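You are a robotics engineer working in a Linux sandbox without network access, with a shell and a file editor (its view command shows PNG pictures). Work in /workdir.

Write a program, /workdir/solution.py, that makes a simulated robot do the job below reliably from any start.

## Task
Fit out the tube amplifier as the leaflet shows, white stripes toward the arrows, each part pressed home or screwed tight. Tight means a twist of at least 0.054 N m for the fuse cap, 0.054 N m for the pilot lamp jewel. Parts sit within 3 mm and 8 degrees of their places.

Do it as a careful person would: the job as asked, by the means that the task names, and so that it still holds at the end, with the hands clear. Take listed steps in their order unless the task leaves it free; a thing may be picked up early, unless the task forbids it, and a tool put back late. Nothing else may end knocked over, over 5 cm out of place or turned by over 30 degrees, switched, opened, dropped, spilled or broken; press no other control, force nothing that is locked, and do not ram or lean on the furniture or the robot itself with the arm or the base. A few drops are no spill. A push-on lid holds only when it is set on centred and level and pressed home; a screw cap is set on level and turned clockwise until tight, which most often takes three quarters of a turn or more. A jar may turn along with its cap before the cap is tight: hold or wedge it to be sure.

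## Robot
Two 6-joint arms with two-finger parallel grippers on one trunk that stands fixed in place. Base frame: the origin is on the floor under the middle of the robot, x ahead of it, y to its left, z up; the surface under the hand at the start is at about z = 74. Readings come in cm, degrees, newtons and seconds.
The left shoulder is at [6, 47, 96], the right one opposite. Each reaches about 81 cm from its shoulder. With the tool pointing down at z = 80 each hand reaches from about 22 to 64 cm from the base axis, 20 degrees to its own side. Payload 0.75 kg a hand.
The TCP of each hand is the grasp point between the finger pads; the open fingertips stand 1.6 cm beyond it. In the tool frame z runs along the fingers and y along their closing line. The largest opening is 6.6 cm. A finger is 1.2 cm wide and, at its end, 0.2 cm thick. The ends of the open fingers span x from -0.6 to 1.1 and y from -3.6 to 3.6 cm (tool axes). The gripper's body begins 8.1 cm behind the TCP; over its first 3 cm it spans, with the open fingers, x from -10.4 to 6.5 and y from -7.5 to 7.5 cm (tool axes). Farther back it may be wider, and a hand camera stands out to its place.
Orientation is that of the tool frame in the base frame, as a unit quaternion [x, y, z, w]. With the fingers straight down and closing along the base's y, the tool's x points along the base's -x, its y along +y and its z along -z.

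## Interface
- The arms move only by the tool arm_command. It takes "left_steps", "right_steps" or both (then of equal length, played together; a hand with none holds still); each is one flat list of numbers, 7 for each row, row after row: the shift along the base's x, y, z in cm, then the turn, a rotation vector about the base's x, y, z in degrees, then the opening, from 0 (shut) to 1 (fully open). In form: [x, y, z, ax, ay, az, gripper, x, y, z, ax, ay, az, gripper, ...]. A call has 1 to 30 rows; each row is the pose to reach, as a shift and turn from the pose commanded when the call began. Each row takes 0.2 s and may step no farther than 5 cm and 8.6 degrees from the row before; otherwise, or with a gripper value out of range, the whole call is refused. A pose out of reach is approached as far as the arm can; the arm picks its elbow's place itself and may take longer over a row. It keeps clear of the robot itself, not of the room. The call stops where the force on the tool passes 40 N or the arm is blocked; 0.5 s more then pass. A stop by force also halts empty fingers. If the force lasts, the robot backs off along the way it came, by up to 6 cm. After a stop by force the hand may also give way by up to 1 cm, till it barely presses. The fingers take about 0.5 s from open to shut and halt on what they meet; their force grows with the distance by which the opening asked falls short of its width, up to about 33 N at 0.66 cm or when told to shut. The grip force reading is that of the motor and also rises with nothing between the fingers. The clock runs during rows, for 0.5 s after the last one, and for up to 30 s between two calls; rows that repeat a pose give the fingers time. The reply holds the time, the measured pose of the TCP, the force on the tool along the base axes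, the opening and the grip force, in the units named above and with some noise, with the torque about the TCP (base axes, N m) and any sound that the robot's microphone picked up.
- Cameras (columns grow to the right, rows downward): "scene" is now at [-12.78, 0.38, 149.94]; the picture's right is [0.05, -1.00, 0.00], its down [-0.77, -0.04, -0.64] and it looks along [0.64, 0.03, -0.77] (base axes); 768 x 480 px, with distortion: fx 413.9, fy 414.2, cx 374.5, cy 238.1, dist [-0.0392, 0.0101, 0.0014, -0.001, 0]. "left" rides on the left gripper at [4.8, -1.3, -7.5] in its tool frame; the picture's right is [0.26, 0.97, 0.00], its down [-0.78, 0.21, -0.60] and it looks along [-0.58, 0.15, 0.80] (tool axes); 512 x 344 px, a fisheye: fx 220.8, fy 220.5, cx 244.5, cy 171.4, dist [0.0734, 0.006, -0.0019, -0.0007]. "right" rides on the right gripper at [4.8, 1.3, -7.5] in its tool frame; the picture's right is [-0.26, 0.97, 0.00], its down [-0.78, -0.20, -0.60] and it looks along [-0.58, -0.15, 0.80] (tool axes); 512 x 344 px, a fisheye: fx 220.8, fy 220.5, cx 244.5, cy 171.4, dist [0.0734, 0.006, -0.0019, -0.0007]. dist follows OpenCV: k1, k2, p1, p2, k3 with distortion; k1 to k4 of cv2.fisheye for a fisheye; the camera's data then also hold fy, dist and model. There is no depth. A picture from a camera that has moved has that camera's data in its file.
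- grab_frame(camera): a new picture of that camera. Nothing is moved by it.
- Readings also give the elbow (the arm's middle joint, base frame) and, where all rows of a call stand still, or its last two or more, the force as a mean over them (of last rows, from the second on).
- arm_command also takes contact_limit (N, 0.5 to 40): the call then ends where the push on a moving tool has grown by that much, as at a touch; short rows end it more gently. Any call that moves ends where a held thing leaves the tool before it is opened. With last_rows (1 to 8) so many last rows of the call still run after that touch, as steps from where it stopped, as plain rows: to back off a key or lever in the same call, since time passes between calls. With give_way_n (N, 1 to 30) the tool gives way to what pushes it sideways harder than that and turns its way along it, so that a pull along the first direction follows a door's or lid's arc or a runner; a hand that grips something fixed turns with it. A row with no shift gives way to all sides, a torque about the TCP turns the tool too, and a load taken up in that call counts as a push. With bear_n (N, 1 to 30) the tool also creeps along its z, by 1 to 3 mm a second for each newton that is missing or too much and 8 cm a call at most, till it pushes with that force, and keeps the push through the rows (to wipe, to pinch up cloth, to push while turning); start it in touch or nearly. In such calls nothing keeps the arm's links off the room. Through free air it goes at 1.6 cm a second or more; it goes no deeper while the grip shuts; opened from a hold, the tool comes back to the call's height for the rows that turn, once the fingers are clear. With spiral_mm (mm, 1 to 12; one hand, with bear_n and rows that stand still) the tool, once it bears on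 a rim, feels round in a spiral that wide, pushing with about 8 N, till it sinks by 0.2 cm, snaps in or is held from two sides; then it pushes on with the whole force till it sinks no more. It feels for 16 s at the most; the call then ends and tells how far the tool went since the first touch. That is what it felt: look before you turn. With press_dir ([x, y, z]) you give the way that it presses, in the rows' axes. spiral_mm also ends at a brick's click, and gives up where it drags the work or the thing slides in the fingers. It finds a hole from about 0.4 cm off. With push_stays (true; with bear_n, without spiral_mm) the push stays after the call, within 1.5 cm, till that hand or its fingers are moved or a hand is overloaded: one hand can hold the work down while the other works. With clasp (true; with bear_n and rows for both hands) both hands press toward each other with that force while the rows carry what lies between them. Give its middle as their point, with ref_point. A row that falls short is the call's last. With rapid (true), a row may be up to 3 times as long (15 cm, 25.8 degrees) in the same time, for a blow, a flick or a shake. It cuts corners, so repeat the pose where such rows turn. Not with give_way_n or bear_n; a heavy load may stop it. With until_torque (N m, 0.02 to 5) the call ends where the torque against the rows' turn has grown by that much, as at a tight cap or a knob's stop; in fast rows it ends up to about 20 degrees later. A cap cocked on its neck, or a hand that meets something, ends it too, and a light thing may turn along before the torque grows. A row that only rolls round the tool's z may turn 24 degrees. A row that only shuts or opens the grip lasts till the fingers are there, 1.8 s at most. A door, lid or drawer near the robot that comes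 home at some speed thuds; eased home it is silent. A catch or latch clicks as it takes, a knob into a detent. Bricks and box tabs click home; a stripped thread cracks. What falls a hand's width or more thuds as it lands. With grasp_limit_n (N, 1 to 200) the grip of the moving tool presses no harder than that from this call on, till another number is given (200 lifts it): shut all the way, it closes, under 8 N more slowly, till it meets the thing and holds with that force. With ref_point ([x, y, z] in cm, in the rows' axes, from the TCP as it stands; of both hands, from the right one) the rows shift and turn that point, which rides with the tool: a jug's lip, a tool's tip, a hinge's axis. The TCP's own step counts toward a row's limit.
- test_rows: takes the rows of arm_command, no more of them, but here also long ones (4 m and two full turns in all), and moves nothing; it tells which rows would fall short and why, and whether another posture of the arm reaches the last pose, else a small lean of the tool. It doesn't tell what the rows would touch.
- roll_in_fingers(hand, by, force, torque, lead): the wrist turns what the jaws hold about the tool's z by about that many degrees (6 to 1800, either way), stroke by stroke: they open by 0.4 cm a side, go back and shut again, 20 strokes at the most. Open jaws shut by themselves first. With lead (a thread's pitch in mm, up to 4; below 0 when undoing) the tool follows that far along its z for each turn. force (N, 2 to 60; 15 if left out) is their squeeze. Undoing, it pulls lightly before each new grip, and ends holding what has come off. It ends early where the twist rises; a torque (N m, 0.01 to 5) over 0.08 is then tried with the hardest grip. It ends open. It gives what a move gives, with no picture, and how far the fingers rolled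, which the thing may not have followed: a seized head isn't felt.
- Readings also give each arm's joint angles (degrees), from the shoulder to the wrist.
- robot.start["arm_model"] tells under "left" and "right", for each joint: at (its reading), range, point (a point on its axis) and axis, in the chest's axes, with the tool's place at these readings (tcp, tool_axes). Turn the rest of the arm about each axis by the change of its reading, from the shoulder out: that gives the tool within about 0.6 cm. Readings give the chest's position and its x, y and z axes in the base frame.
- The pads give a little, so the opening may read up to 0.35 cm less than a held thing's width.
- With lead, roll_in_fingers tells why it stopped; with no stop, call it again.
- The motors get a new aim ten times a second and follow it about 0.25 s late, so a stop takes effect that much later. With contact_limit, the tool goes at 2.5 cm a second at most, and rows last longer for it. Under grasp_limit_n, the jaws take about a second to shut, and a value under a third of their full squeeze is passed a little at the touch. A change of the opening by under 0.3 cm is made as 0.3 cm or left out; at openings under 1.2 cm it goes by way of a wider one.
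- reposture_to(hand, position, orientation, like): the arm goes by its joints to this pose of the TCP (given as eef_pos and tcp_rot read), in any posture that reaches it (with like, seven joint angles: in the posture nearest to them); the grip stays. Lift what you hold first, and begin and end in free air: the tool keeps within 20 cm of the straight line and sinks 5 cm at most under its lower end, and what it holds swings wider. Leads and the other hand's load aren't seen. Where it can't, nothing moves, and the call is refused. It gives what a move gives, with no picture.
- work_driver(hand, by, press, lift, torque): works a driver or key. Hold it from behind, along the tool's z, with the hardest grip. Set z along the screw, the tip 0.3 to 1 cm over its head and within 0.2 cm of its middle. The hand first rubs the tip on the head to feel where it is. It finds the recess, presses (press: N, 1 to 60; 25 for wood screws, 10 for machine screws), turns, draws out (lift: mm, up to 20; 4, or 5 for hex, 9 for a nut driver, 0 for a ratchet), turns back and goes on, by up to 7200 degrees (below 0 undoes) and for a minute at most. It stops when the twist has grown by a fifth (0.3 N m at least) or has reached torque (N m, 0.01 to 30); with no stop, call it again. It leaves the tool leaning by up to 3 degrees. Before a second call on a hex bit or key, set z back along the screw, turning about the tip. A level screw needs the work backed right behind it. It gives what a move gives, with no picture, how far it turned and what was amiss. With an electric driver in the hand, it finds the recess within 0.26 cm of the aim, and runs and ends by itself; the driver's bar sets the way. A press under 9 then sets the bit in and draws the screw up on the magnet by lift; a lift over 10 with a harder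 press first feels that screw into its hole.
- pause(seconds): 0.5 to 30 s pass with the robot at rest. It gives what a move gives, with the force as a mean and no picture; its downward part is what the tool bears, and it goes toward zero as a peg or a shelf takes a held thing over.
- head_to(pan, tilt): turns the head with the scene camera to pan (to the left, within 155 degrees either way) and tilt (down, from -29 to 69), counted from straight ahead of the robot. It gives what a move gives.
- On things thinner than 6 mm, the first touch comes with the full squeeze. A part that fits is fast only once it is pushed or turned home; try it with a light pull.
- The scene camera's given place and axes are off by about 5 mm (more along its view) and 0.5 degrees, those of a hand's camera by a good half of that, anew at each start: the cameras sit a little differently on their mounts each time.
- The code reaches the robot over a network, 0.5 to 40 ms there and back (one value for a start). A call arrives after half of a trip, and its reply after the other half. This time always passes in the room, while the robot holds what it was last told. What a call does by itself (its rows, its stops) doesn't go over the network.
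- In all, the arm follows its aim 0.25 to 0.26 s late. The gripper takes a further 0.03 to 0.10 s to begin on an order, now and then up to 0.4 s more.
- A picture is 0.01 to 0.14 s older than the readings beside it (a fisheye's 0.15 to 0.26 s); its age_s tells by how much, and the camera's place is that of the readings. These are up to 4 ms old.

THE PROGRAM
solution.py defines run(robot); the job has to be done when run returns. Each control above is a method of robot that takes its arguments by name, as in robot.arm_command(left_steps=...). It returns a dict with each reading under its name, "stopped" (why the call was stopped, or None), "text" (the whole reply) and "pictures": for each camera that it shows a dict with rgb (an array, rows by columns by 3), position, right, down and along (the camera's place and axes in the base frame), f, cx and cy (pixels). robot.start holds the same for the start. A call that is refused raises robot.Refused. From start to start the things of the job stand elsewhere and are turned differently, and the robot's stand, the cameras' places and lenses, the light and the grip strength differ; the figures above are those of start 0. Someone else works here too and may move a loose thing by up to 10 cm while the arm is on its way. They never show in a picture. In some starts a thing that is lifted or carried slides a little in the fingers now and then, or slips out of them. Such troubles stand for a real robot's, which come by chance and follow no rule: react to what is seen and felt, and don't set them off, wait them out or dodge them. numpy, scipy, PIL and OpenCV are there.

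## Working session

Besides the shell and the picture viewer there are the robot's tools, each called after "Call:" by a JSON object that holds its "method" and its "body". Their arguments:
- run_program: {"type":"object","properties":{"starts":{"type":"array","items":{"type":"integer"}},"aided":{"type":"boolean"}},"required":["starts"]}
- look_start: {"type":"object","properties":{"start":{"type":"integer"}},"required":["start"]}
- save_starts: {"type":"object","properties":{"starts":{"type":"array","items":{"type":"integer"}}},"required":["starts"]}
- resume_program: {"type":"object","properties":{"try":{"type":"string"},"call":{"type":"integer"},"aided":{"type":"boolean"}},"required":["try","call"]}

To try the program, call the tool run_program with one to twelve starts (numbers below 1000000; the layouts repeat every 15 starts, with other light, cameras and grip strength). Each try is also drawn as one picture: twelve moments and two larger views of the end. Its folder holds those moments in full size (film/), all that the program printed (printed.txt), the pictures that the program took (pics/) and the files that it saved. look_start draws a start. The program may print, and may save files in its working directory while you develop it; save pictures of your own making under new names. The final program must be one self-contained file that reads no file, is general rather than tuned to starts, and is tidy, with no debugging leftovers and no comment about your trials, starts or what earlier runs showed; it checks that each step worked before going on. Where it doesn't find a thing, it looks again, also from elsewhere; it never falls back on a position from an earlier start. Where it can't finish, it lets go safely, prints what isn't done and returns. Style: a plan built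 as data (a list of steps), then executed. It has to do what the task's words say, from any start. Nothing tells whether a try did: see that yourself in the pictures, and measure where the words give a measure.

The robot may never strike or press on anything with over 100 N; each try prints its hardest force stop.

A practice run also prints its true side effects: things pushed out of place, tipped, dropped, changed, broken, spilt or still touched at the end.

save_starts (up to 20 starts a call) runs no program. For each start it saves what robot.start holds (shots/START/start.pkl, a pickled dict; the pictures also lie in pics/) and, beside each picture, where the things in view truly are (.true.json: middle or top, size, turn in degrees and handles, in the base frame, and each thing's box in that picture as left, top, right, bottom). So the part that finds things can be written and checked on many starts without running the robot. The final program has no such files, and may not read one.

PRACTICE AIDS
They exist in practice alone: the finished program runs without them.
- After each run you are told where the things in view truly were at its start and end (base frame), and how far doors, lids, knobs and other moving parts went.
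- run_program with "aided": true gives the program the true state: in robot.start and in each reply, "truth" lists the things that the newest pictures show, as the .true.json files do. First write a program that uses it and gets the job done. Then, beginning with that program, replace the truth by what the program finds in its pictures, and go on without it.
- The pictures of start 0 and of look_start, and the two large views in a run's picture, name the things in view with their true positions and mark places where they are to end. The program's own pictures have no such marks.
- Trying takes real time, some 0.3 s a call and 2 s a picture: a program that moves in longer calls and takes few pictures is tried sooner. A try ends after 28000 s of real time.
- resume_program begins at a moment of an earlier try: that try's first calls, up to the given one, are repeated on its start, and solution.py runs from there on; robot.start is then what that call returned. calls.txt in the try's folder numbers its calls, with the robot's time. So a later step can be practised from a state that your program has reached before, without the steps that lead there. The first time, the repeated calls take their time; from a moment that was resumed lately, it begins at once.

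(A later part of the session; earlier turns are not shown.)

```bash
cd /workdir; cat src/25_parts.py src/30_arm.py
```

```text
# ---------------------------------------------------------------- the parts
# A part's frame lies at its foot, z along its axis; its stripe faces -y.

@dataclass(eq=False)
class Kind:
    """A kind of part. Outlines and rings are lists of (radius, height over the foot)."""
    name: str
    hull: list  # its outline
    rings: list  # the circles that show as edges
    solids: list  # the outlines of what is opaque; None if all of it is
    probe: tuple  # log-colour weights, and points on and beside it: (across, away, up) as a camera sees it
    stand: float  # the height of its foot before it is fitted
    grips: tuple  # the heights at which it may be gripped
    rim: float  # the height of its foot over the top plate where it first meets its seat,
    home: float  # and where it is home
    clarity: float  # how well its edges fit in a good picture
    stripe: tuple = None  # radius, lower and upper end
    fastening: str = "snap"
    short: float = 0.0  # how far over home it is set down, to drop or to be screwed the rest of the way
    lean: float = rad(20)  # the lean of the hand that suits it best
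    tint: tuple = None  # the colour weights in which its edges show, if not in plain colour
    hole: float = 0.0  # the radius of its hole in the rack, if that shows round it

    @property
    def height(self):
        return self.hull[-1][1]

    @property
    def radius(self):
        return max(radius for radius, _ in self.hull)

    def radius_at(self, height):
        radii, heights = np.array(self.hull).T
        return np.interp(height, heights + 1e-6 * np.arange(len(heights)), radii)


def circle(radius, height, count=8):
    angles = 2 * np.pi * np.arange(count) / count
    return [(radius * np.cos(angle), radius * np.sin(angle), height) for angle in angles]


def blob(weights, radius, clear, height):
    return weights, circle(radius, height, 4) + [(0, 0, height)], circle(clear, height)


def column(weights, radius, clear, heights):
    on = [(x, 0, z) for x in (-radius, radius) for z in heights]
    return weights, on, [(x, 0, heights[0]) for x in (-clear, clear)] + [(x, -clear, heights[0] - 1) for x in (-1, 1)]


def disc(radius, height):
    return [(radius, height - 0.03), (radius, height)]


DARK, BLUE, PALE, RED = (-1, 0, 0), (-1, 0, 0.6), (0, 0, 1), (1, -1, 0)
POWER = Kind(
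    "power tube", [(1.62, 1.4), (1.62, 3.32), (1.55, 3.32), (1.55, 9.7), (0.94, 10.52), (0, 10.9)],
    [(1.62, 1.4), (1.62, 3.32), (1.26, 4.82), (1.26, 8.94), (1.55, 9.7), (0.94, 10.52)],
    [[(1.62, 1.4), (1.62, 3.32)], [(0.65, 4.82), (0.65, 8.94)], disc(1.26, 4.82), disc(1.26, 8.94),
     [(1.55, 9.7), (0.94, 10.52), (0, 10.9)]],
    column(DARK, 0.8, 2.5, (2, 3, 9.5)), stand=74.8, grips=(6.5, 8.3), rim=1.57, home=0.2, clarity=0.6,
    stripe=(1.63, 1.7, 3.0))
RECTIFIER = Kind(
    "rectifier", [(1.62, 1.4), (1.62, 3.35), (1.42, 3.35), (2.22, 7.85), (2.1, 8.5), (1.45, 10.2), (1.45, 11.55),
                  (1.05, 12.2), (0, 12.4)],
    [(1.62, 1.4), (1.62, 3.35), (1.2, 5.78), (1.2, 9.8), (1.45, 11.55), (1.05, 12.2)],
    [[(1.62, 1.4), (1.62, 3.35)], [(1.05, 5.78), (1.05, 9.8)], disc(1.2, 9.8), [(1.45, 11.55), (1.05, 12.2), (0, 12.4)]],
    column((0, -1, 0), 0.8, 2.6, (2, 3, 8)), stand=74.8, grips=(10.7,), rim=1.57, home=0.2, clarity=0.65,
    stripe=(1.63, 1.7, 3.0))
CAPACITOR = Kind(
    "capacitor", [(1.61, 1.4), (1.61, 3.27), (1.71, 3.27), (1.71, 8.67), (1.31, 8.87), (0, 8.87)],
    [(1.61, 1.4), (1.71, 3.27), (1.31, 8.87)], None,
    column(BLUE, 0.9, 2.6, (2, 5, 8.5)), stand=74.8, grips=(5.8, 7.4), rim=1.57, home=0.2, clarity=0.7,
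    stripe=(1.72, 1.7, 7.0))
PREAMP = Kind(
    "preamp tube", [(1.055, 0.7), (1.055, 4.91), (0.82, 5.45), (0, 5.6)],
    [(1.055, 0.7), (0.86, 2.12), (0.86, 4.09), (1.055, 4.91), (0.82, 5.45)],
    [[(0.45, 2.12), (0.45, 4.09)], disc(0.86, 2.12), disc(0.86, 4.09), [(1.055, 4.91), (0.82, 5.45), (0, 5.6)]],
    column(DARK, 0.3, 1.8, (2, 3, 4)), stand=75.5, grips=(3.6,), rim=1.0, home=0.3, clarity=0.52,
    stripe=(1.09, 0.95, 2.05))
FUSE = Kind(
    "fuse", [(0.29, 0), (0.29, 3.25)], [(0.29, 0), (0.29, 0.72), (0.29, 2.5), (0.29, 3.25)],
    [[(0.29, 0), (0.29, 0.72)], [(0.29, 2.5), (0.29, 3.25)]],
    blob(DARK, 0.1, 1.3, 2.0), stand=74.4, grips=(2.85,), rim=2.1, home=0.0, clarity=0.65, fastening="loose",
    short=0.6, hole=0.39)
FUSE_CAP = Kind(
    "fuse cap", [(1.0, 0), (1.0, 2.3), (0.87, 2.52)], [(1.0, 0), (0.87, 2.52)], None,
    (DARK, circle(0.6, 0.7, 4) + circle(0.6, 2.2, 4), circle(2.3, 1.3)),
    stand=TABLE_Z, grips=(1.8,), rim=2.1, home=1.16, clarity=0.75, fastening="screw", short=0.19, lean=0.0)
SHIELD = Kind(
    "shield", [(1.38, 0), (1.38, 5.8), (1.22, 6.36)], [(1.38, 0), (1.22, 6.36), (0.61, 6.36)], None,
    (PALE, circle(0.9, 6.35), [(0, 0, 6.35)] * 2 + circle(2.1, 6.35)),
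    stand=TABLE_Z, grips=(4.6,), rim=5.9, home=0.0, clarity=0.82)
JEWEL = Kind(
    "jewel", [(1.1, 0), (1.1, 0.9), (0.83, 1.1), (0.68, 1.55), (0.29, 1.84), (0, 1.88)], [(0.83, 1.1)], None,
    blob(RED, 0.35, 1.8, 1.45), stand=TABLE_Z, grips=(0.8,), rim=1.1, home=0.43, clarity=0.5, fastening="screw",
    short=0.17, lean=0.0, tint=(1.5, -1.5, 0))
KNOB = Kind(
    "knob", [(1.56, 0), (1.56, 0.27), (1.18, 0.48), (1.1, 2.04)], [(1.56, 0), (1.56, 0.27), (1.18, 0.48), (1.1, 2.04)],
    None, (PALE, circle(0.6, 2.0), circle(1.8, 2.0)[:5] + circle(3.0, 2.0)[5:]),
    stand=TABLE_Z, grips=(1.45,), rim=1.4, home=0.2, clarity=0.85)
LOOSE_PARTS = {SHIELD: 3, KNOB: 3, FUSE_CAP: 1, JEWEL: 1}
RACK_Z = TABLE_Z + 2.2
RACKS = [((9.0, 8.5), [(POWER, (-6.4, 5.8)), (POWER, (0, 5.8)), (POWER, (6.4, 5.8)), (POWER, (-6.4, -0.2)),
                       (PREAMP, (0, -0.2)), (PREAMP, (6.4, -0.2)), (PREAMP, (6.4, -5.8))]),
         ((9.0, 5.4), [(CAPACITOR, (-6.5, 2.6)), (RECTIFIER, (0.3, 2.6)), (CAPACITOR, (6.5, 2.6)),
                       (FUSE, (-3.1, -3.1))])]


def probe_map(picture, probe, stand, corner, size, step):
    """How well a probe stands out at each place of a level grid; rows run along x, columns along y."""
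    weights, on, beside = probe
    shade = cv2.GaussianBlur(np.log(picture.rgb + 12) @ np.array(weights, np.float32), (0, 0), 0.6)
    x, y = np.meshgrid(*[corner[i] + step * np.arange(round(size[i] / step)) for i in (0, 1)], indexing="ij")
    places = np.stack([x, y, stand + 0 * x], -1)
    away = (places - picture.pose[:3, 3]) * [1, 1, 0]
    away /= norm(away, axis=-1, keepdims=True) + 1e-9
    across = np.cross(away, UP)
    pixels = [picture.project(places + a * across + b * away + c * UP) for a, b, c in on + beside]
    values = np.array([picture.read(where, shade + 20) for where in pixels])
    scores = values[:len(on)].mean(axis=0) - np.sort(values[len(on):], axis=0)[-2]
    return np.where(picture.inside(pixels[0], 4), scores, -1).astype(np.float32)


def peaks(scores, corner, step, least, apart=2.2):
    """The places where a score map peaks over least, best first."""
    scores, found = scores.copy(), []
    while scores.max() > least and len(found) < 30:
        row, col = np.unravel_index(np.argmax(scores), scores.shape)
        found.append((corner + step * np.array([row, col]), scores[row, col]))
        cv2.circle(scores, (int(col), int(row)), round(apart / step), -9, -1)
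    return found


def within(outline, points, margin=0.0):
    """Which points lie inside the body of revolution with this outline."""
    radii, heights = np.array(outline).T
    radius = np.interp(points[..., 2], heights + 1e-6 * np.arange(len(heights)), radii, left=-9, right=-9)
    return np.hypot(points[..., 0], points[..., 1]) < radius + margin


def edges_of(kind, eye, length=0.55):
    """Short pieces of a part's edges as seen from eye (in the part's frame): an array of 4 points each."""
    bearing, away = np.arctan2(eye[1], eye[0]), np.hypot(eye[0], eye[1])
    inner = (np.arange(4) + 0.5) / 4

    def arc(radius, height, start, end):
        count = max(1, round((end - start) * max(radius, 0.53) / length))
        angle = bearing + start + (end - start) * (np.arange(count)[:, None] + inner) / count
        return list(np.stack([radius * np.cos(angle), radius * np.sin(angle), height + 0 * angle], -1))

    pieces, before = [piece for ring in kind.rings for piece in arc(*ring, 0, 2 * np.pi)], None
    for (r0, z0), (r1, z1) in zip(kind.hull, kind.hull[1:]):
        cosine = (r0 + (r1 - r0) / (z1 - z0 + 1e-6) * (eye[2] - z0)) / away
        graze = np.arccos(np.clip(cosine, -1, 1))
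        if before is not None and graze > before + 0.3 and (r0, z0) not in kind.rings:
            pieces += arc(r0, z0, before, graze) + arc(r0, z0, -graze, -before)
        if abs(cosine) < 0.95 and z1 - z0 > 0.2:
            count = max(1, round((z1 - z0) / (1.5 * length)))
            share = (np.arange(count)[:, None] + inner) / count
            radius, height = r0 + share * (r1 - r0), z0 + share * (z1 - z0)
            for angle in (bearing - graze, bearing + graze):
                pieces += list(np.stack([radius * np.cos(angle), radius * np.sin(angle), height], -1))
        before = graze
    pieces = np.array(pieces)
    ends = pieces[:, [0, 3]]
    sight = (eye - ends) / norm(eye - ends, axis=-1, keepdims=True)
    rays = ends[:, :, None] + sight[:, :, None] * (0.1 * np.arange(1, 13) ** 1.7)[:, None]
    hidden = np.any([within(solid, rays, -0.03) for solid in kind.solids or [kind.hull]], axis=(0, 2, 3))
    return pieces[~hidden & (pieces[:, 0, 2] >= kind.rings[0][1])]


FINGER_SECTIONS = [(1.6, -0.15, 0.85, 0.0, 0.2), (0.0, -0.8, 1.2, 0.1, 1.0), (-2.0, -1.6, 1.7, 0.3, 1.7),
                   (-4.0, -2.4, 2.1, 0.55, 2.4), (-5.7, -3.0, 2.5, 0.75, 2.8)]


def finger_points(opening):
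    """The corners of each of the two fingers in the tool frame; a section lists z and the spans in x and y."""
    one = np.array([(x, opening / 2 + y, z) for z, x0, x1, y0, y1 in FINGER_SECTIONS
                    for x in (x0, x1) for y in (y0, y1)])
    return one, one * [1, -1, 1]


def behind_fingers(picture, points, tool, opening):
    """Which points may be hidden by the fingers of a hand."""
    pixels, hidden = picture.project(points), np.zeros(points.shape[:-1], bool)
    for finger in finger_points(opening):
        corners = apply(tool, finger)
        mask = np.zeros(picture.gray.shape, np.uint8)
        shape = cv2.convexHull(np.clip(picture.project(corners), -2000, 2000).round().astype(np.int32))
        cv2.fillConvexPoly(mask, shape, 1)
        cv2.polylines(mask, [shape], True, 1, 3)
        columns, rows = np.clip(np.round(pixels), 0, np.array(mask.shape[::-1]) - 1).astype(int).T
        nearest = norm(corners - picture.pose[:3, 3], axis=1).min()
        hidden |= (mask[rows, columns].T > 0) & (norm(points - picture.pose[:3, 3], axis=-1) > nearest)
    return hidden


EDGE_STEP = 0.5


def edge_evidence(picture, pieces, reach, tint=None):
    """For pieces of edge: the normals in the picture, and how likely an edge is at each offset along them."""
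    pixels = picture.project(pieces)
    along = pixels[:, -1] - pixels[:, 0]
    normals = along[:, ::-1] * [1, -1] / (norm(along, axis=1, keepdims=True) + 1e-9)
    offsets = EDGE_STEP * np.arange(-round(reach / EDGE_STEP) - 3, round(reach / EDGE_STEP) + 4)
    colours = picture.read(pixels[:, :, None] + normals[:, None, None] * offsets[:, None], picture.rgb).mean(axis=1)
    if tint:
        colours = colours @ np.array(tint)[:, None]
    slope = norm(colours[:, 4:] - colours[:, :-4], axis=2)
    before, here, after = slope[:, :-2], slope[:, 1:-1], slope[:, 2:]
    peak = (here > before) & (here >= after)
    place = offsets[3:-3] + EDGE_STEP * np.where(peak, (before - after) / (2 * (before - 2 * here + after) - 1e-6), 0)
    strength = np.where(peak, here ** 2 / (here ** 2 + 14.0 ** 2), 0)
    return normals, place, strength


def fit_part(kind, guess, pictures, freedom, others=(), floor=0.0):
    """Fit a part's edges to pictures. freedom lists the steps (6 numbers each) by which the guess may be off.

    Returns the pose, how well the edges fit (0 to 1), and the covariance of the steps' sizes.
    """
    if kind.hole and floor == RACK_Z:
        kind = replace(kind, rings=kind.rings + [(kind.hole, floor - kind.stand + 0.01)])
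    freedom, amounts = np.array(freedom, float), np.zeros(len(freedom))
    random = np.random.default_rng(0)
    for stage in range(3):
        frame, shifts, places, strengths = nudged(guess, amounts @ freedom), [], [], []
        for picture in pictures:
            local = edges_of(kind, apply(inverse(frame), picture.pose[:3, 3]))
            pieces = apply(frame, local)
            seen = (picture.inside(picture.project(pieces), 3) & (pieces[..., 2] > floor)
                    & ~hidden_by(picture, pieces, others))
            local, pieces = local[seen.all(axis=1)], pieces[seen.all(axis=1)]
            if len(pieces) >= 4:
                middles = local.mean(axis=1)
                moves = np.array([picture.project(apply(nudged(frame, 0.01 * step), middles))
                                  - picture.project(apply(frame, middles)) for step in freedom]) / 0.01
                reach = 2.5 * norm(moves, axis=(0, 2)).max() + 2 if stage == 0 else 3
                normals, place, strength = edge_evidence(picture, pieces, min(reach, 40), kind.tint)
                shifts.append(np.sum(moves * normals, axis=2).T)
                places.append(place), strengths.append(strength)
        if not shifts:
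            return guess, 0.0, np.eye(len(freedom))
        width = max(place.shape[1] for place in places)
        place, strength = (np.vstack([np.pad(a, ((0, 0), (0, width - a.shape[1]))) for a in arrays])
                           for arrays in (places, strengths))
        shift, change = np.vstack(shifts), np.zeros(len(freedom))
        if stage == 0:
            change = best_of_many(shift, place, strength, random)
        for blur in (1.0, 0.8, 0.6, 0.6):
            misses = place - (shift @ change)[:, None]
            shares = strength * np.exp(-0.5 * (misses / blur) ** 2)
            weights = shares.sum(axis=1) / (shares.sum(axis=1) + 0.15) / 0.6 ** 2
            pull = np.sum(shares * misses, axis=1) / (shares.sum(axis=1) + 1e-9)
            information = (shift.T * weights) @ shift + np.eye(len(freedom))
            change += np.linalg.solve(information, shift.T @ (weights * pull) - amounts - change)
        amounts += change
    return nudged(guess, amounts @ freedom), shares.max(axis=1).mean(), np.linalg.inv(information)


def best_of_many(shift, place, strength, random):
    """The sizes of the steps at which most edge pieces meet an edge, by ever finer random search."""
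    offsets = np.arange(-45, 45.1, EDGE_STEP)
    trials, scatter = np.zeros((1, shift.shape[1])), np.eye(shift.shape[1]) * 1.2
    order = np.argsort(-strength, axis=1)[:, :16]
    place, strength = np.take_along_axis(place, order, 1), np.take_along_axis(strength, order, 1)
    coarse = max(1.0, 0.2 * np.median(norm(shift, axis=1)))
    for blur in np.geomspace(coarse, 0.7, 4):
< truncated lines 271-333 >
...7, 0, 0.7]) * other.kind.radius / np.hypot(eye[0], eye[1]):
            hidden |= within(other.kind.hull, local + np.clip(share + slack, 0, 1)[..., None] * way, 0.1)
    return hidden


# ---------------------------------------------------------------- the arms

SHOULDERS = {"left": np.array([6.0, 47.0, 96.0]), "right": np.array([6.0, -47.0, 96.0])}
UPPER_ARM, FOREARM, HAND = np.array([6.0, 0.0, 30.0]), 30.0, 20.0
FULL_OPENING = 6.6
JOINT_LOW = rad([-170, -100, 22, -170, -100, -170])
JOINT_HIGH = rad([170, 68, 170, 170, 120, 170])
JITTER_ONWARD = rad([0.04, 0.08, 0.15, 0.14, 0.14, 0.2])
JITTER_BACK = rad([0.06, 0.25, 0.27, 0.18, 0.18, 0.25])
STIFFNESS = np.array([180.0, 265.0, 330.0, 50.0, 95.0, 20.0])
ERROR_SPREAD = np.r_[rad([1.5, 1, 1, 3, 3, 4]), [0.15] * 3, rad([0.3, 0.3]), [0.45] * 3, rad([0.3] * 3)]
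VIEW_NOISE = np.r_[[0.04] * 3, rad([0.08, 0.12, 0.08])]


def forward(joints):
    """The tool's pose from the shoulder, for waist, shoulder, elbow, roll, pitch and tool roll."""
    upper = rot_z(joints[0]) @ rot_y(joints[1])
    fore = upper @ rot_y(joints[2])
    turn = fore @ rot_z(joints[3]) @ rot_y(joints[4]) @ rot_z(joints[5])
    return pose(upper @ UPPER_ARM + FOREARM * fore[:, 2] + HAND * turn[:, 2], turn)


def backward(tool):
    """The joints for a tool pose from the shoulder, elbow up and wrist bent down; None out of reach."""
    wrist = tool[:3, 3] - HAND * tool[:3, 2]
    span, upper = norm(wrist), norm(UPPER_ARM)
    if not 8 < span < upper + FOREARM:
        return None
    crook = np.arctan2(UPPER_ARM[0], UPPER_ARM[2])
    bend = np.arccos((span ** 2 - upper ** 2 - FOREARM ** 2) / (2 * upper * FOREARM))
    waist = np.arctan2(wrist[1], wrist[0])
    shoulder = (np.arccos(wrist[2] / span) - crook
                - np.arctan2(FOREARM * np.sin(bend), upper + FOREARM * np.cos(bend)))
    rest = (rot_z(waist) @ rot_y(shoulder + bend + crook)).T @ tool[:3, :3]
    return np.array([waist, shoulder, bend + crook, np.arctan2(rest[1, 2], rest[0, 2]),
                     np.arccos(np.clip(rest[2, 2], -1, 1)), np.arctan2(rest[2, 1], -rest[2, 0])])


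def lead(joints, way):
    """How far the aims have to lead joints that move this way (+1, -1, or 0 to rest): sag and friction."""
    upper = rot_y(joints[1])
    fore = upper @ rot_y(joints[2])
    on_elbow = 0.65 * fore[0, 2] + 0.25 * (fore @ rot_z(joints[3]) @ rot_y(joints[4]))[0, 2]
    on_shoulder = on_elbow + (upper @ UPPER_ARM)[0] / FOREARM
    sag = np.array([0, 0.03 + 1.07 * on_shoulder, 0.73 * on_elbow - 0.13, 0, 0.07, 0])
    friction = np.array([0.13, 0.38 + 0.59 * on_shoulder, 0.25 + 0.25 * on_elbow, 0.13, 0.19, 0.15])
    return rad(way * friction - sag)


class Arm:
    """One arm. Its poses are true ones: the readings corrected by what the calibration found.

    errors holds the joints' offsets, the shoulder's shift and tilt, and the camera's shift and turn.
    aim holds the joints that are commanded (only roughly after a stop), way the direction in which each went last.
    """

    def __init__(self, robot, side):
        self.robot, self.side = robot, side
        self.sign = 1 if side == "left" else -1
        self.errors = np.zeros(len(ERROR_SPREAD))
        self.sounds, self.was_stopped = [], False
        self.take(robot.start)
        self.aim, self.way, self.grip = self.joints.copy(), np.zeros(6), FULL_OPENING
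        self.mount = inverse(self.read_pose) @ Picture(robot.start["pictures"][side]).pose

    def take(self, reply):
        """Keep this arm's readings from a reply."""
        self.reply = reply
        self.read_pose = pose(reply[self.side + "_eef_pos"],
                              Rotation.from_quat(reply[self.side + "_tcp_rot"]).as_matrix())
        self.joints = backward(pose(-SHOULDERS[self.side]) @ self.read_pose)
        if self.joints is None:
            self.joints = rad(np.delete(reply[self.side + "_joint angles"], 2))
            self.joints[[0, 3, 5]] *= -self.sign
        self.opening = reply[self.side + "_opening"]
        self.twist = -self.read_pose[:3, 2] @ reply[self.side + "_moment"]
        self.sounds += re.findall(r"heard: (.*)", reply["text"])

    def shoulder(self, errors):
        return pose(SHOULDERS[self.side] + errors[6:9], rot_vec([*errors[9:11], 0]))

    def tool_at(self, joints, errors=None):
        errors = self.errors if errors is None else errors
        return self.shoulder(errors) @ forward(joints + errors[:6])

    def camera_in_tool(self, errors=None):
        return nudged(self.mount, (self.errors if errors is None else errors)[11:])

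    @property
    def tool(self):
        return self.tool_at(self.joints)

    @property
    def elbow(self):
        waist, shoulder = (self.joints + self.errors[:6])[:2]
        return apply(self.shoulder(self.errors), rot_z(waist) @ rot_y(shoulder) @ UPPER_ARM)

    def joints_for(self, tool):
        """The joint readings at which the tool has this pose; None where it can't."""
        joints = backward(inverse(self.shoulder(self.errors)) @ tool)
        if joints is None:
            return None
        joints -= self.errors[:6]
        return joints if np.all((joints > JOINT_LOW) & (joints < JOINT_HIGH)) else None

    def effect(self, point):
        """How a point that rides with the tool shifts and turns with each joint."""
        here = self.tool @ pose(point)
        return np.array([difference(self.tool_at(self.joints + 1e-4 * axis) @ pose(point), here) / 1e-4
                         for axis in np.eye(6)]).T

    def strain(self, point):
        """How far the aims have to lead the joints for a point of the tool to bear down with one newton."""
        return -0.01 * self.effect(point)[2] / STIFFNESS

    def look(self):
        """A new picture of the hand's camera, posed by the arm's model."""
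        picture = Picture(self.robot.grab_frame(camera=self.side)["pictures"][self.side])
        picture.joints, picture.tool, picture.opening = self.joints, self.tool, self.opening
        picture.pose = picture.tool @ self.camera_in_tool()
        picture.hands = [(picture.tool, picture.opening)]
        return picture

    def swing_to(self, joints):
        """Go by the joints through free air. This also pins down which pose is commanded."""
        self.aim, self.way, self.was_stopped = joints + lead(joints, 0), np.zeros(6), False
        tool, like = forward(self.aim), np.degrees(self.aim)
        like[[0, 3, 5]] *= -self.sign
        self.take(self.robot.reposture_to(
            hand=self.side, position=(tool[:3, 3] + SHOULDERS[self.side]).tolist(),
            orientation=Rotation.from_matrix(tool[:3, :3]).as_quat().tolist(), like=np.insert(like, 2, 0).tolist()))

    def send(self, aims, rest=0, grip=None, pace=4.5, **options):
        """Drive through a list of joint aims, then rest for so many rows; False if that is cut short."""
        if grip is not None:
            self.grip = grip
        rows = []
        for start, aim in zip([self.aim, *aims], aims):
            for count in itertools.count(1):
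                between = np.linspace(start, aim, count + 1)
                steps = np.array([difference(forward(b), forward(a)) for a, b in zip(between, between[1:])])
                if norm(steps[:, :3], axis=1).max() < pace and norm(steps[:, 3:], axis=1).max() < rad(8):
                    break
            rows += list(between[1:])
        rows += rows[-1:] * rest
        for first in range(0, len(rows), 30):
            origin, numbers = forward(self.aim), []
            for self.aim in rows[first:first + 30]:
                step = difference(forward(self.aim), origin)
                numbers += [*step[:3], *np.degrees(step[3:]), np.clip(self.grip / FULL_OPENING, 0, 1)]
            self.take(self.robot.arm_command(**{self.side + "_steps": [float(v) for v in numbers]}, **options))
            if self.reply["stopped"]:
                self.aim, self.way, self.was_stopped = self.joints + lead(self.joints, 0), np.zeros(6), True
                return False
        return True

    def open_to(self, opening):
        self.send([self.aim], 3, opening)

    def shut(self, squeeze=200):
        self.send([self.aim], 3, 0, grasp_limit_n=squeeze)

    def relax(self):
        """Command the pose that the arm is in, so that it neither pushes nor creeps."""
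        self.way = np.zeros(6)
        return self.send([self.joints + lead(self.joints, 0)], 1, pace=1.5)

    def line_to(self, *tools, pace=3.0, rest=2, push=0.0):
        """Move the tool in straight lines through these poses, by about pace cm a row, as far as it can reach."""
        path, last = [], self.tool
        for tool in tools:
            step = difference(tool, last)
            count = int(max(norm(step[:3]) / pace, norm(step[3:]) / rad(min(6.5, 6 * pace)))) + 1
            path += [self.joints_for(nudged(last, step * (i + 1) / count)) for i in range(count)]
            last = tool
        return self.follow([joints for joints in path if joints is not None], rest, gently=pace < 1.5, push=push)

    def follow(self, path, rest=2, grip=None, gently=False, push=0.0):
        """Drive the joints along a path, bearing down with push newtons; gently, their slack is taken up first."""
        aims, strain = [], push * self.strain([0, 0, 0])
        for before, joints in zip([self.joints, *path], path):
            if np.any(joints != before):
                self.way = np.clip((joints - before) / rad(0.03), -1, 1)
            if gently and not aims:
                aims += [before + lead(before, 0.8 * self.way) + strain] * 2
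            aims.append(joints + lead(joints, self.way) + strain)
        return self.send(aims, rest, grip)

    def step_toward(self, tool, point, across, height):
        """One step that puts a point of the tool in place while as few joints as can be have to break loose."""
        weights = 1 / np.r_[across, across, height, rad([1.2] * 3)]
        wanted = difference(tool @ pose(point), self.tool @ pose(point)) * weights
        effect = self.effect(point) * weights[:, None]
        best = (np.inf, None)
        for chosen in itertools.product((False, True), repeat=6):
            chosen, change = np.array(chosen), np.zeros(6)
            if chosen.any():
                part = effect[:, chosen]
                change[chosen] = np.linalg.solve(part.T @ part + np.eye(chosen.sum()) / rad(3) ** 2, part.T @ wanted)
                jitter = norm(effect, axis=0) * np.where(change * self.way > 0, JITTER_ONWARD, JITTER_BACK)
                cost = np.sum((effect @ change - wanted) ** 2) + 0.7 * np.sum(jitter[chosen] ** 2)
                best = min(best, (cost, change), key=lambda entry: entry[0])
        change = best[1]
        onward, way = change * self.way >= 0, np.where(change == 0, self.way, np.sign(change))
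        onward &= (change == 0) | (abs(self.way) == 1)
        self.way = way
        return self.send([np.where(onward, self.aim, self.joints + lead(self.joints, way)) + change], 2)

    def settle(self, tool, point, across=0.07, height=0.35, tries=6):
        """Creep up on a tool pose till a point that rides with the tool is within the tolerances."""
        for attempt in range(tries):
            off = apply(self.tool, point) - apply(tool, point)
            if (norm(off[:2]) < across * (1 + 0.15 * attempt) and abs(off[2]) < height
                    and norm(difference(self.tool, tool)[3:]) < rad(1.8)):
                break
            self.step_toward(tool, point, across, height)

    def height_over(self, tool, point):
        return apply(self.tool, point)[2] - apply(tool, point)[2]

    def aside_of(self, tool, point):
        return (apply(self.tool, point) - apply(tool, point)) * [1, 1, 0]

    def lower(self, tool, point, rim=0.0, step=0.35):
        """Lower a point along the plumb line to its place, or till it is stopped; tells how high it is left.

        It is steered closely down to a rim at that height over its place; below, what it meets may guide it.
        """
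        stalls, height = 0, self.height_over(tool, point)
        while height > 0.1 and stalls < 2:
            drop, aside = min(step, height), self.aside_of(tool, point)
            aside *= min(1.0, 0.2 / (norm(aside) + 1e-9)) if height < rim - 0.1 else 0.0
            if not self.step_toward(pose(aside) @ raised(tool, height - drop), point, 0.06, 0.1):
                return self.height_over(tool, point)
            before, height = height, self.height_over(tool, point)
            on_rim = rim > 0 and abs(height - rim) < 0.25 and norm(self.aside_of(tool, point)) > 0.14
            stalls = stalls + 1 + on_rim if before - height < 0.3 * drop else 0
        return height

    @property
    def heard_snap(self):
        return any(word in sound for sound in self.sounds for word in ("snap", "click"))

    def press(self, point, force, step=5.0):
        """Push a point of the tool straight down, ever harder up to force (N) or till something snaps in."""
        upright = self.tool
        weights = 1 / np.r_[[0.05] * 3, rad([0.5] * 3)]
        effect = self.effect(point)
        follow = np.linalg.solve((effect.T * weights ** 2) @ effect + np.eye(6) / rad(4) ** 2, effect.T * weights ** 2)
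        strain = self.strain(point)
        trim = lead(self.joints, np.sign(np.round(-follow[:, 2], 3)))
        for newtons in np.arange(step, force + 0.1, step):
            if self.heard_snap:
                break
            sunk = raised(upright, self.height_over(upright, point))
            change = follow @ difference(sunk @ pose(point), self.tool @ pose(point))
            trim += 0.6 * change * [1, 0, 0, 1, 1, 0]
            if not self.send([self.joints + change + trim + newtons * strain], 2, pace=0.6):
                break
        self.relax()


def calibrate(views, chassis):
    """Fit the arms' errors and the chassis pose to views of the chassis: (arm, joints, fix) each."""
    arms = list(dict.fromkeys(view[0] for view in views))
    size = len(ERROR_SPREAD)
    weights = [np.linalg.cholesky(np.linalg.inv(np.linalg.inv(fix.information) + np.diag(VIEW_NOISE ** 2))).T
               for _, _, fix in views]

    def unpack(values):
        errors = {arm: values[3 + i * size:3 + (i + 1) * size] * ERROR_SPREAD for i, arm in enumerate(arms)}
        return errors, nudged(chassis, [values[0], values[1], 0, 0, 0, rad(1.5) * values[2]])

    def misfit(values):
        errors, frame = unpack(values)
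        mounts = {arm: arm.camera_in_tool(errors[arm]) for arm in arms}
        return np.concatenate([values] + [
            weight @ difference(inverse(frame) @ arm.tool_at(joints, errors[arm]) @ mounts[arm], fix.camera)
            for weight, (arm, joints, fix) in zip(weights, views)])

    start = np.concatenate([np.zeros(3)] + [arm.errors / ERROR_SPREAD for arm in arms])
    errors, frame = unpack(least_squares(misfit, start, loss="soft_l1", f_scale=2.5, ftol=1e-4).x)
    for arm in arms:
        arm.errors = errors[arm]
    return frame
```

```bash
cd /workdir; sed -n 265,340p src/25_parts.py; cat src/40_room.py src/50_bench.py
```

```text
    offsets = np.arange(-45, 45.1, EDGE_STEP)
    trials, scatter = np.zeros((1, shift.shape[1])), np.eye(shift.shape[1]) * 1.2
    order = np.argsort(-strength, axis=1)[:, :16]
    place, strength = np.take_along_axis(place, order, 1), np.take_along_axis(strength, order, 1)
    coarse = max(1.0, 0.2 * np.median(norm(shift, axis=1)))
    for blur in np.geomspace(coarse, 0.7, 4):
        likely = np.max(strength[..., None] * np.exp(-0.5 * ((place[..., None] - offsets) / blur) ** 2), axis=1)
        trials = np.vstack([trials, trials[random.integers(len(trials), size=2500)]
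                            + random.normal(size=(2500, len(scatter))) @ scatter.T])
        index = np.clip(np.round((trials @ shift.T - offsets[0]) / EDGE_STEP), 0, len(offsets) - 1).astype(int)
        scores = likely[np.arange(len(shift)), index].sum(axis=1) - 0.4 * np.sum(trials ** 2, axis=1)
        trials = trials[np.argsort(-scores)[:40]]
        scatter = np.linalg.cholesky(np.linalg.inv(shift.T @ shift / len(shift) / (0.5 * blur) ** 2
                                                   + 6 * np.eye(len(scatter))))
    return trials[0]


def level_freedom(spread):
    return spread * np.eye(6)[:2]


STRIPE_WIDTH = 0.41
STRIPE_WEIGHTS = np.array([7.4, -10.3, -2.4, 2.7, 1.3, -3.6])  # log-odds for each of the signs


def stripe_signs(kind, frame, picture, others):
    """What speaks for and against the stripe at each degree round a part, counted from -y; 0 where unseen."""
    radius, low, high = kind.stripe
    angles, heights = np.meshgrid(rad(np.arange(-90, 270)), np.r_[low - 0.4, np.linspace(low, high, 12), high + 0.35])
    points = apply(frame, np.stack([radius * np.cos(angles), radius * np.sin(angles), heights], -1))
    pixels, eye = picture.project(points), apply(inverse(frame), picture.pose[:3, 3])
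    seen = (picture.inside(pixels) & ~hidden_by(picture, points, others)
            & (np.cos(angles) * eye[0] + np.sin(angles) * eye[1] > max(radius, 0.1 * norm(eye[:2]))))[1:-1]
    whole = np.log(picture.read(pixels, picture.rgb) + 12)
    shade, half = whole[1:-1], np.degrees(STRIPE_WIDTH / 2 / radius)

    def at(values, *shares):
        return np.array([np.roll(values, -round(share * half), axis=1) for share in shares])

    rows = at(seen, -1.3, 0, 1.3).all(axis=0)

    def mean(values):
        return np.einsum("srd...,rd->d...", values, rows / np.maximum(rows.sum(axis=0), 1)) / len(values)

    def unlike(colours, scale):
        return 1 - scale ** 2 / (np.sum((colours - paint) ** 2, axis=-1) + scale ** 2)

    across, along = (np.sum((step * gaussian_filter(shade, (0.8, half / 8, 0), order, mode="nearest")) ** 2, axis=-1)
                     for order, step in (((0, 1, 0), half), ((1, 0, 0), 5.5 * STRIPE_WIDTH / (high - low))))
    total = across + along + 0.09 ** 2
    paint = mean(at(shade, -0.55, 0, 0.55))
    rises = [np.mean(paint - mean(at(shade, share)), axis=-1) for share in (-1.5, 1.5)]
    signs = [2 * mean(at(across / total, -1, 1)), mean(at((across + along) / total, -0.4, 0, 0.4)),
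             mean(unlike(at(shade, -0.55, 0, 0.55), 0.08)),
             2 * unlike(at(whole[[0, -1]], -0.5, 0, 0.5), 0.1).mean(axis=(0, 1)),
             np.tanh(np.minimum(*rises) / 0.6), np.ones(360)]
    return np.array(signs).T * (rows.sum(axis=0) >= 5)[:, None]


def hidden_by(picture, points, others):
    """Which points may be hidden by fingers or by other parts."""
    hidden = np.zeros(points.shape[:-1], bool)
    for tool, opening in picture.hands:
        hidden |= behind_fingers(picture, points, tool, opening)
    for other in others:
        local, eye = apply(inverse(other.frame), points), apply(inverse(other.frame), picture.pose[:3, 3])
        way = eye - local
        share = -np.sum(local[..., :2] * way[..., :2], axis=-1) / np.sum(way[..., :2] ** 2, axis=-1)
        for slack in np.array([-0.7, 0, 0.7]) * other.kind.radius / np.hypot(eye[0], eye[1]):
            hidden |= within(other.kind.hull, local + np.clip(share + slack, 0, 1)[..., None] * way, 0.1)
    return hidden


# ---------------------------------------------------------------- what the hands must keep clear of

def box_points(low, high, step):
    """Points on the faces of a box."""
    grid = np.stack(np.meshgrid(*[np.linspace(a, b, int((b - a) / step) + 2) for a, b in zip(low, high)]), -1)
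    grid = grid.reshape(-1, 3)
    return grid[np.any(np.isclose(grid, low) | np.isclose(grid, high), axis=1)]


def finger_surface():
    """Points on the finger on the +y side, with the fingers shut."""
    table, points = np.array(FINGER_SECTIONS)[::-1], []
    for z in (1.6, 1.1, 0.5, -0.2, -1, -1.9, -2.8, -3.8, -4.8, -5.7, -6.6):
        x0, x1, y0, y1 = (np.interp(z, table[:, 0], column) for column in table[:, 1:].T)
        points += [(x, y, z) for x in np.linspace(x0, x1, int((x1 - x0) / 0.9) + 2) for y in (y0, y1)]
    return np.array(points)


FINGER = finger_surface()
HAND_BODY = np.vstack([box_points((-2.3, -7.7, -10), (2.3, 7.7, -7.4), 1.5),
                       box_points((2.3, -2.8, -10.5), (6.6, 2.8, -6.8), 1.5),
                       box_points((-12, -2.6, -14), (-5.5, 2.6, -9.0), 1.8),
                       box_points((-4, -4.5, -23), (4, 4.5, -10), 2.7)])


LEEWAY = np.r_[[0.25] * 2 * len(FINGER), [0.6] * len(HAND_BODY)]


def hand_points(opening):
    finger = FINGER + [0, opening / 2, 0]
    return np.vstack([finger, finger * [1, -1, 1], HAND_BODY])


def arm_points(arm):
    """Points on an arm's forearm and on its hand behind the fingers, and on where these get by a short rise or dip."""
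    forearm = np.linspace(arm.elbow, apply(arm.tool, [0, 0, -HAND]), 11)[:, None] + box_points([-2] * 3, [2] * 3, 5)
    points = np.vstack([apply(arm.tool, HAND_BODY), *forearm])
    return np.vstack([points + rise * UP for rise in (-4, 0, 3, 6)])


def hull_points(kind):
    return np.vstack([circle(kind.radius_at(z) if z else kind.hull[0][0], z) for z in np.linspace(0, kind.height, 7)])


def outside(across, above):
    return np.where((across > 0) & (above > 0), np.hypot(across, above), np.maximum(across, above))


FLOOR_SLACK = 0.6


class Room:
    """The obstacles: upright posts (x, y, radius, top), blocks (frame, half sizes, top) and perhaps an arm.

    bounds holds the corners of the ground that the job's things take up; other things may stand beyond.
    """

    def __init__(self, posts, blocks, bounds, arm=None):
        self.posts, self.blocks, self.bounds = np.array(posts, float).reshape(-1, 4), blocks, bounds
        self.arm = None if arm is None else cKDTree(arm_points(arm))

    def gaps(self, points):
        """How far each point is from the nearest obstacle."""
        gaps = points[:, 2] - TABLE_Z + FLOOR_SLACK
        low, high = points.min(axis=0) - 5, points.max(axis=0) + 5
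        posts = self.posts[np.all((self.posts[:, :2] > low[:2]) & (self.posts[:, :2] < high[:2]), axis=1)
                           & (self.posts[:, 3] > low[2])]
        if len(posts):
            across = np.hypot(points[:, :1] - posts[:, 0], points[:, 1:2] - posts[:, 1]) - posts[:, 2]
            gaps = np.minimum(gaps, outside(across, points[:, 2:] - posts[:, 3]).min(axis=1))
        for frame, half, top in self.blocks:
            if top > low[2]:
                local = abs((points[:, :2] - frame[:2, 3]) @ frame[:2, :2]) - half
                gaps = np.minimum(gaps, outside(outside(*local.T), points[:, 2] - top))
        if self.arm is not None:
            gaps = np.minimum(gaps, self.arm.query(points, distance_upper_bound=6)[0] - 1.2)
        return gaps

    def clearance(self, tool, opening):
        """How much room a hand has to spare."""
        return np.min(self.gaps(apply(tool, hand_points(opening))) - LEEWAY)

    def trespass(self, points):
        """How deep points reach into where a leaflet may lean (behind) or other work may lie (beside)."""
        (_, right), (back, left), height = *self.bounds, points[:, 2] - TABLE_Z
        behind = points[:, 0] - back - 2.5 - 0.25 * height
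        beside = np.minimum(np.maximum(right - points[:, 1], points[:, 1] - left) - 4, 13 - height)
        return max(0.0, behind.max(), beside.max())


# ---------------------------------------------------------------- what stands where

GROUND = (np.array([18.0, -60.0]), (62, 120), 0.3)  # the corner, size and step of the grid that is searched
FIXTURES = ([(place, 1.7) for place in OCTALS] + [(place, 1.3) for place in NOVALS] + [(place, 0.3) for place in SHAFTS]
            + [(FUSE_HOLDER, 0.65), ((*FUSE_HOLDER[:2], 1.0), 1.1), (LAMP, 0.62)])
TRANSFORMERS = ((0, 8.4, 0), (17.5, 3.0), PLATE_Z + 6.7)


@dataclass(eq=False)
class Part:
    """A part. odds holds the log-odds of its stripe lying at each degree round it, counted from its frame's -y."""
    kind: Kind
    frame: np.ndarray
    fitted: bool = False
    odds: np.ndarray = field(default_factory=lambda: np.zeros(360))
    viewed: list = field(default_factory=list)  # the headings along which its stripe has been looked for

    @property
    def place(self):
        return self.frame[:3, 3]

    @property
    def certainty(self):
        """By what log-odds the stripe faces -y rather than any other way."""
        return self.odds[0] - self.odds[12:-12].max()

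    def posts(self):
        heights = np.linspace(self.kind.height - 0.05, 0, 16)
        radii = np.maximum.accumulate(self.kind.radius_at(heights - heights[-2] / 2))
        return [(*apply(self.frame, [0, 0, z])[:2], radius, self.place[2] + z)
                for z, radius, above in zip(heights, radii, np.r_[-1, radii]) if radius > above + 0.02]

    def sight_stripe(self, frame, picture, others):
        """Add what a picture shows of the stripe; tells the turn that the part's frame has to follow."""
        odds = maximum_filter1d(stripe_signs(self.kind, frame, picture, others) @ STRIPE_WEIGHTS, 5, mode="wrap")
        self.odds = self.odds + gaussian_filter(np.maximum(odds, -3), 1.5, mode="wrap")
        near = np.argmax(self.odds + 0.01 * gaussian_filter(self.odds, 25, mode="wrap")) + np.arange(-9, 10)
        best = round(np.average(near, weights=np.exp(self.odds[near % 360] / 3)))
        self.odds = np.roll(self.odds, -best)
        return pose(turn=rot_z(rad(best)))

    def worth_of_view(self, heading):
        """How much a look along a heading promises to tell about the stripe."""
        aside = wrap(yaw_of(self.frame) + rad(np.arange(90, 450)) - heading)
        chance = np.exp((self.odds - self.odds.max()) / 3) @ np.exp(-(aside / rad(35)) ** 2)
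        novelty = np.prod(1 - np.exp(-(wrap(np.array(self.viewed) - heading) / rad(14)) ** 2))
        return chance * novelty * (1 - 0.1 * abs(heading))

    def doubt_stripe(self):
        self.odds, self.viewed = 0.1 * self.odds, []


class Bench:
    """What is known of the chassis, the racks and the parts."""

    def __init__(self):
        self.chassis, self.racks, self.parts, self.bounds = None, {}, [], None
        self.decoys = []  # the kinds and places of parts that a close look did not bear out

    def others(self, part):
        return [other for other in self.parts if other is not part]

    def waiting(self, kind):
        return [part for part in self.parts if part.kind is kind and not part.fitted]

    def room(self, without=None, arm=None):
        posts = [(*apply(self.chassis, place)[:2], radius, PLATE_Z + place[2]) for place, radius in FIXTURES]
        posts += [post for part in self.others(without) for post in part.posts()]
        blocks = [(self.chassis, CHASSIS_HALF, PLATE_Z - FLOOR_SLACK),
                  (self.chassis @ pose(TRANSFORMERS[0]), *TRANSFORMERS[1:])]
        blocks += [(frame, half, RACK_Z - FLOOR_SLACK) for frame, half in self.racks.values()]
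        return Room(posts, blocks, self.bounds, arm)

    def taken(self, places):
        """Which level places lie under the chassis or a rack."""
        return np.any([np.all(abs((places - frame[:2, 3]) @ frame[:2, :2]) < half, axis=-1)
                       for frame, half in [(self.chassis, CHASSIS_HALF), *self.racks.values()]], axis=0)

    def find_rack(self, picture, number):
        """Find a rack by the pattern of the parts in it, and add these."""
        (half, members), (corner, size, step) = RACKS[number], GROUND
        places = corner + step * np.indices(np.round(np.array(size) / step).astype(int)).transpose(1, 2, 0)
        maps = {kind: np.clip(probe_map(picture, kind.probe, kind.stand, *GROUND), 0, 1.1) for kind in dict(members)}
        free = ~self.taken(places)
        for _ in range(4):
            frame, _ = best_placing([(maps[kind] * free, place) for kind, place in members], corner, step,
                                    rad(np.arange(0, 360, 3)))
            parts, fits = [Part(kind, pose(apply(frame, [*place, kind.stand]))) for kind, place in members], []
            for part in parts:
                part.frame, fit, _ = fit_part(part.kind, part.frame, [picture], level_freedom(0.3),
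                                              [other for other in parts if other is not part], RACK_Z)
                fits.append(fit / part.kind.clarity)
            if np.mean(fits) > 0.75:
                self.racks[number] = frame, half
                self.parts += parts
                return
            free &= norm(places - frame[:2, 3], axis=-1) > 10

    def find_loose(self, picture, kind):
        """Add the parts of a kind that stand on the table and are not known yet."""
        corner, _, step = GROUND
        missing, found = LOOSE_PARTS[kind] - sum(part.kind is kind for part in self.parts), []
        for place, strength in peaks(probe_map(picture, kind.probe, kind.stand, *GROUND), corner, step, 0.25):
            known = self.taken(place) or any(norm(place - part.place[:2]) < 1.5 for part in self.parts)
            misled = sum(other is kind and norm(place - decoy[:2]) < 1.5 for other, decoy in self.decoys)
            if missing and len(found) < 8 and not known and misled < 2:
                frame, fit, _ = fit_part(kind, pose([*place, kind.stand]), [picture], level_freedom(0.25), self.parts)
                found.append((strength * fit ** 2, fit, frame))
        for _, fit, frame in sorted(found, key=lambda entry: -entry[0])[:missing]:
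            if fit > 0.85 * kind.clarity:
                self.parts.append(Part(kind, frame))

    def search(self, picture):
        """Add what a picture shows of the things that are missing; tells whether all are known now."""
        for number in range(len(RACKS)):
            if number not in self.racks:
                self.find_rack(picture, number)
        for kind in LOOSE_PARTS:
            self.find_loose(picture, kind)
        self.mark_bounds()
        return len(self.parts) == sum(LOOSE_PARTS.values()) + sum(len(members) for _, members in RACKS)

    def mark_bounds(self):
        corners = [apply(frame, [x * half[0], y * half[1], 0]) for x in (-1, 1) for y in (-1, 1)
                   for frame, half in [(self.chassis, CHASSIS_HALF), *self.racks.values()]]
        places = np.array(corners + [part.place for part in self.parts])[:, :2]
        self.bounds = places.min(axis=0), places.max(axis=0)

    def locate(self, part, pictures, spread):
        """Improve the place of a standing part from close pictures; False if they don't show it there."""
        floor = RACK_Z if part.kind.stand > TABLE_Z else 0.0
        frame, fit, _ = fit_part(part.kind, part.frame, pictures, level_freedom(spread), self.others(part), floor)
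        if fit < 0.27:
            return False
        part.frame = frame
        return True

    def chassis_in(self, picture):
        """Where a hand's picture shows the chassis; where it is known to be, if too little of it is in sight."""
        fix = fix_on_chassis(picture, inverse(self.chassis) @ picture.pose, 0.12, rad(0.25), others=self.parts)
        return self.chassis if fix is None else picture.pose @ inverse(fix.camera)
```

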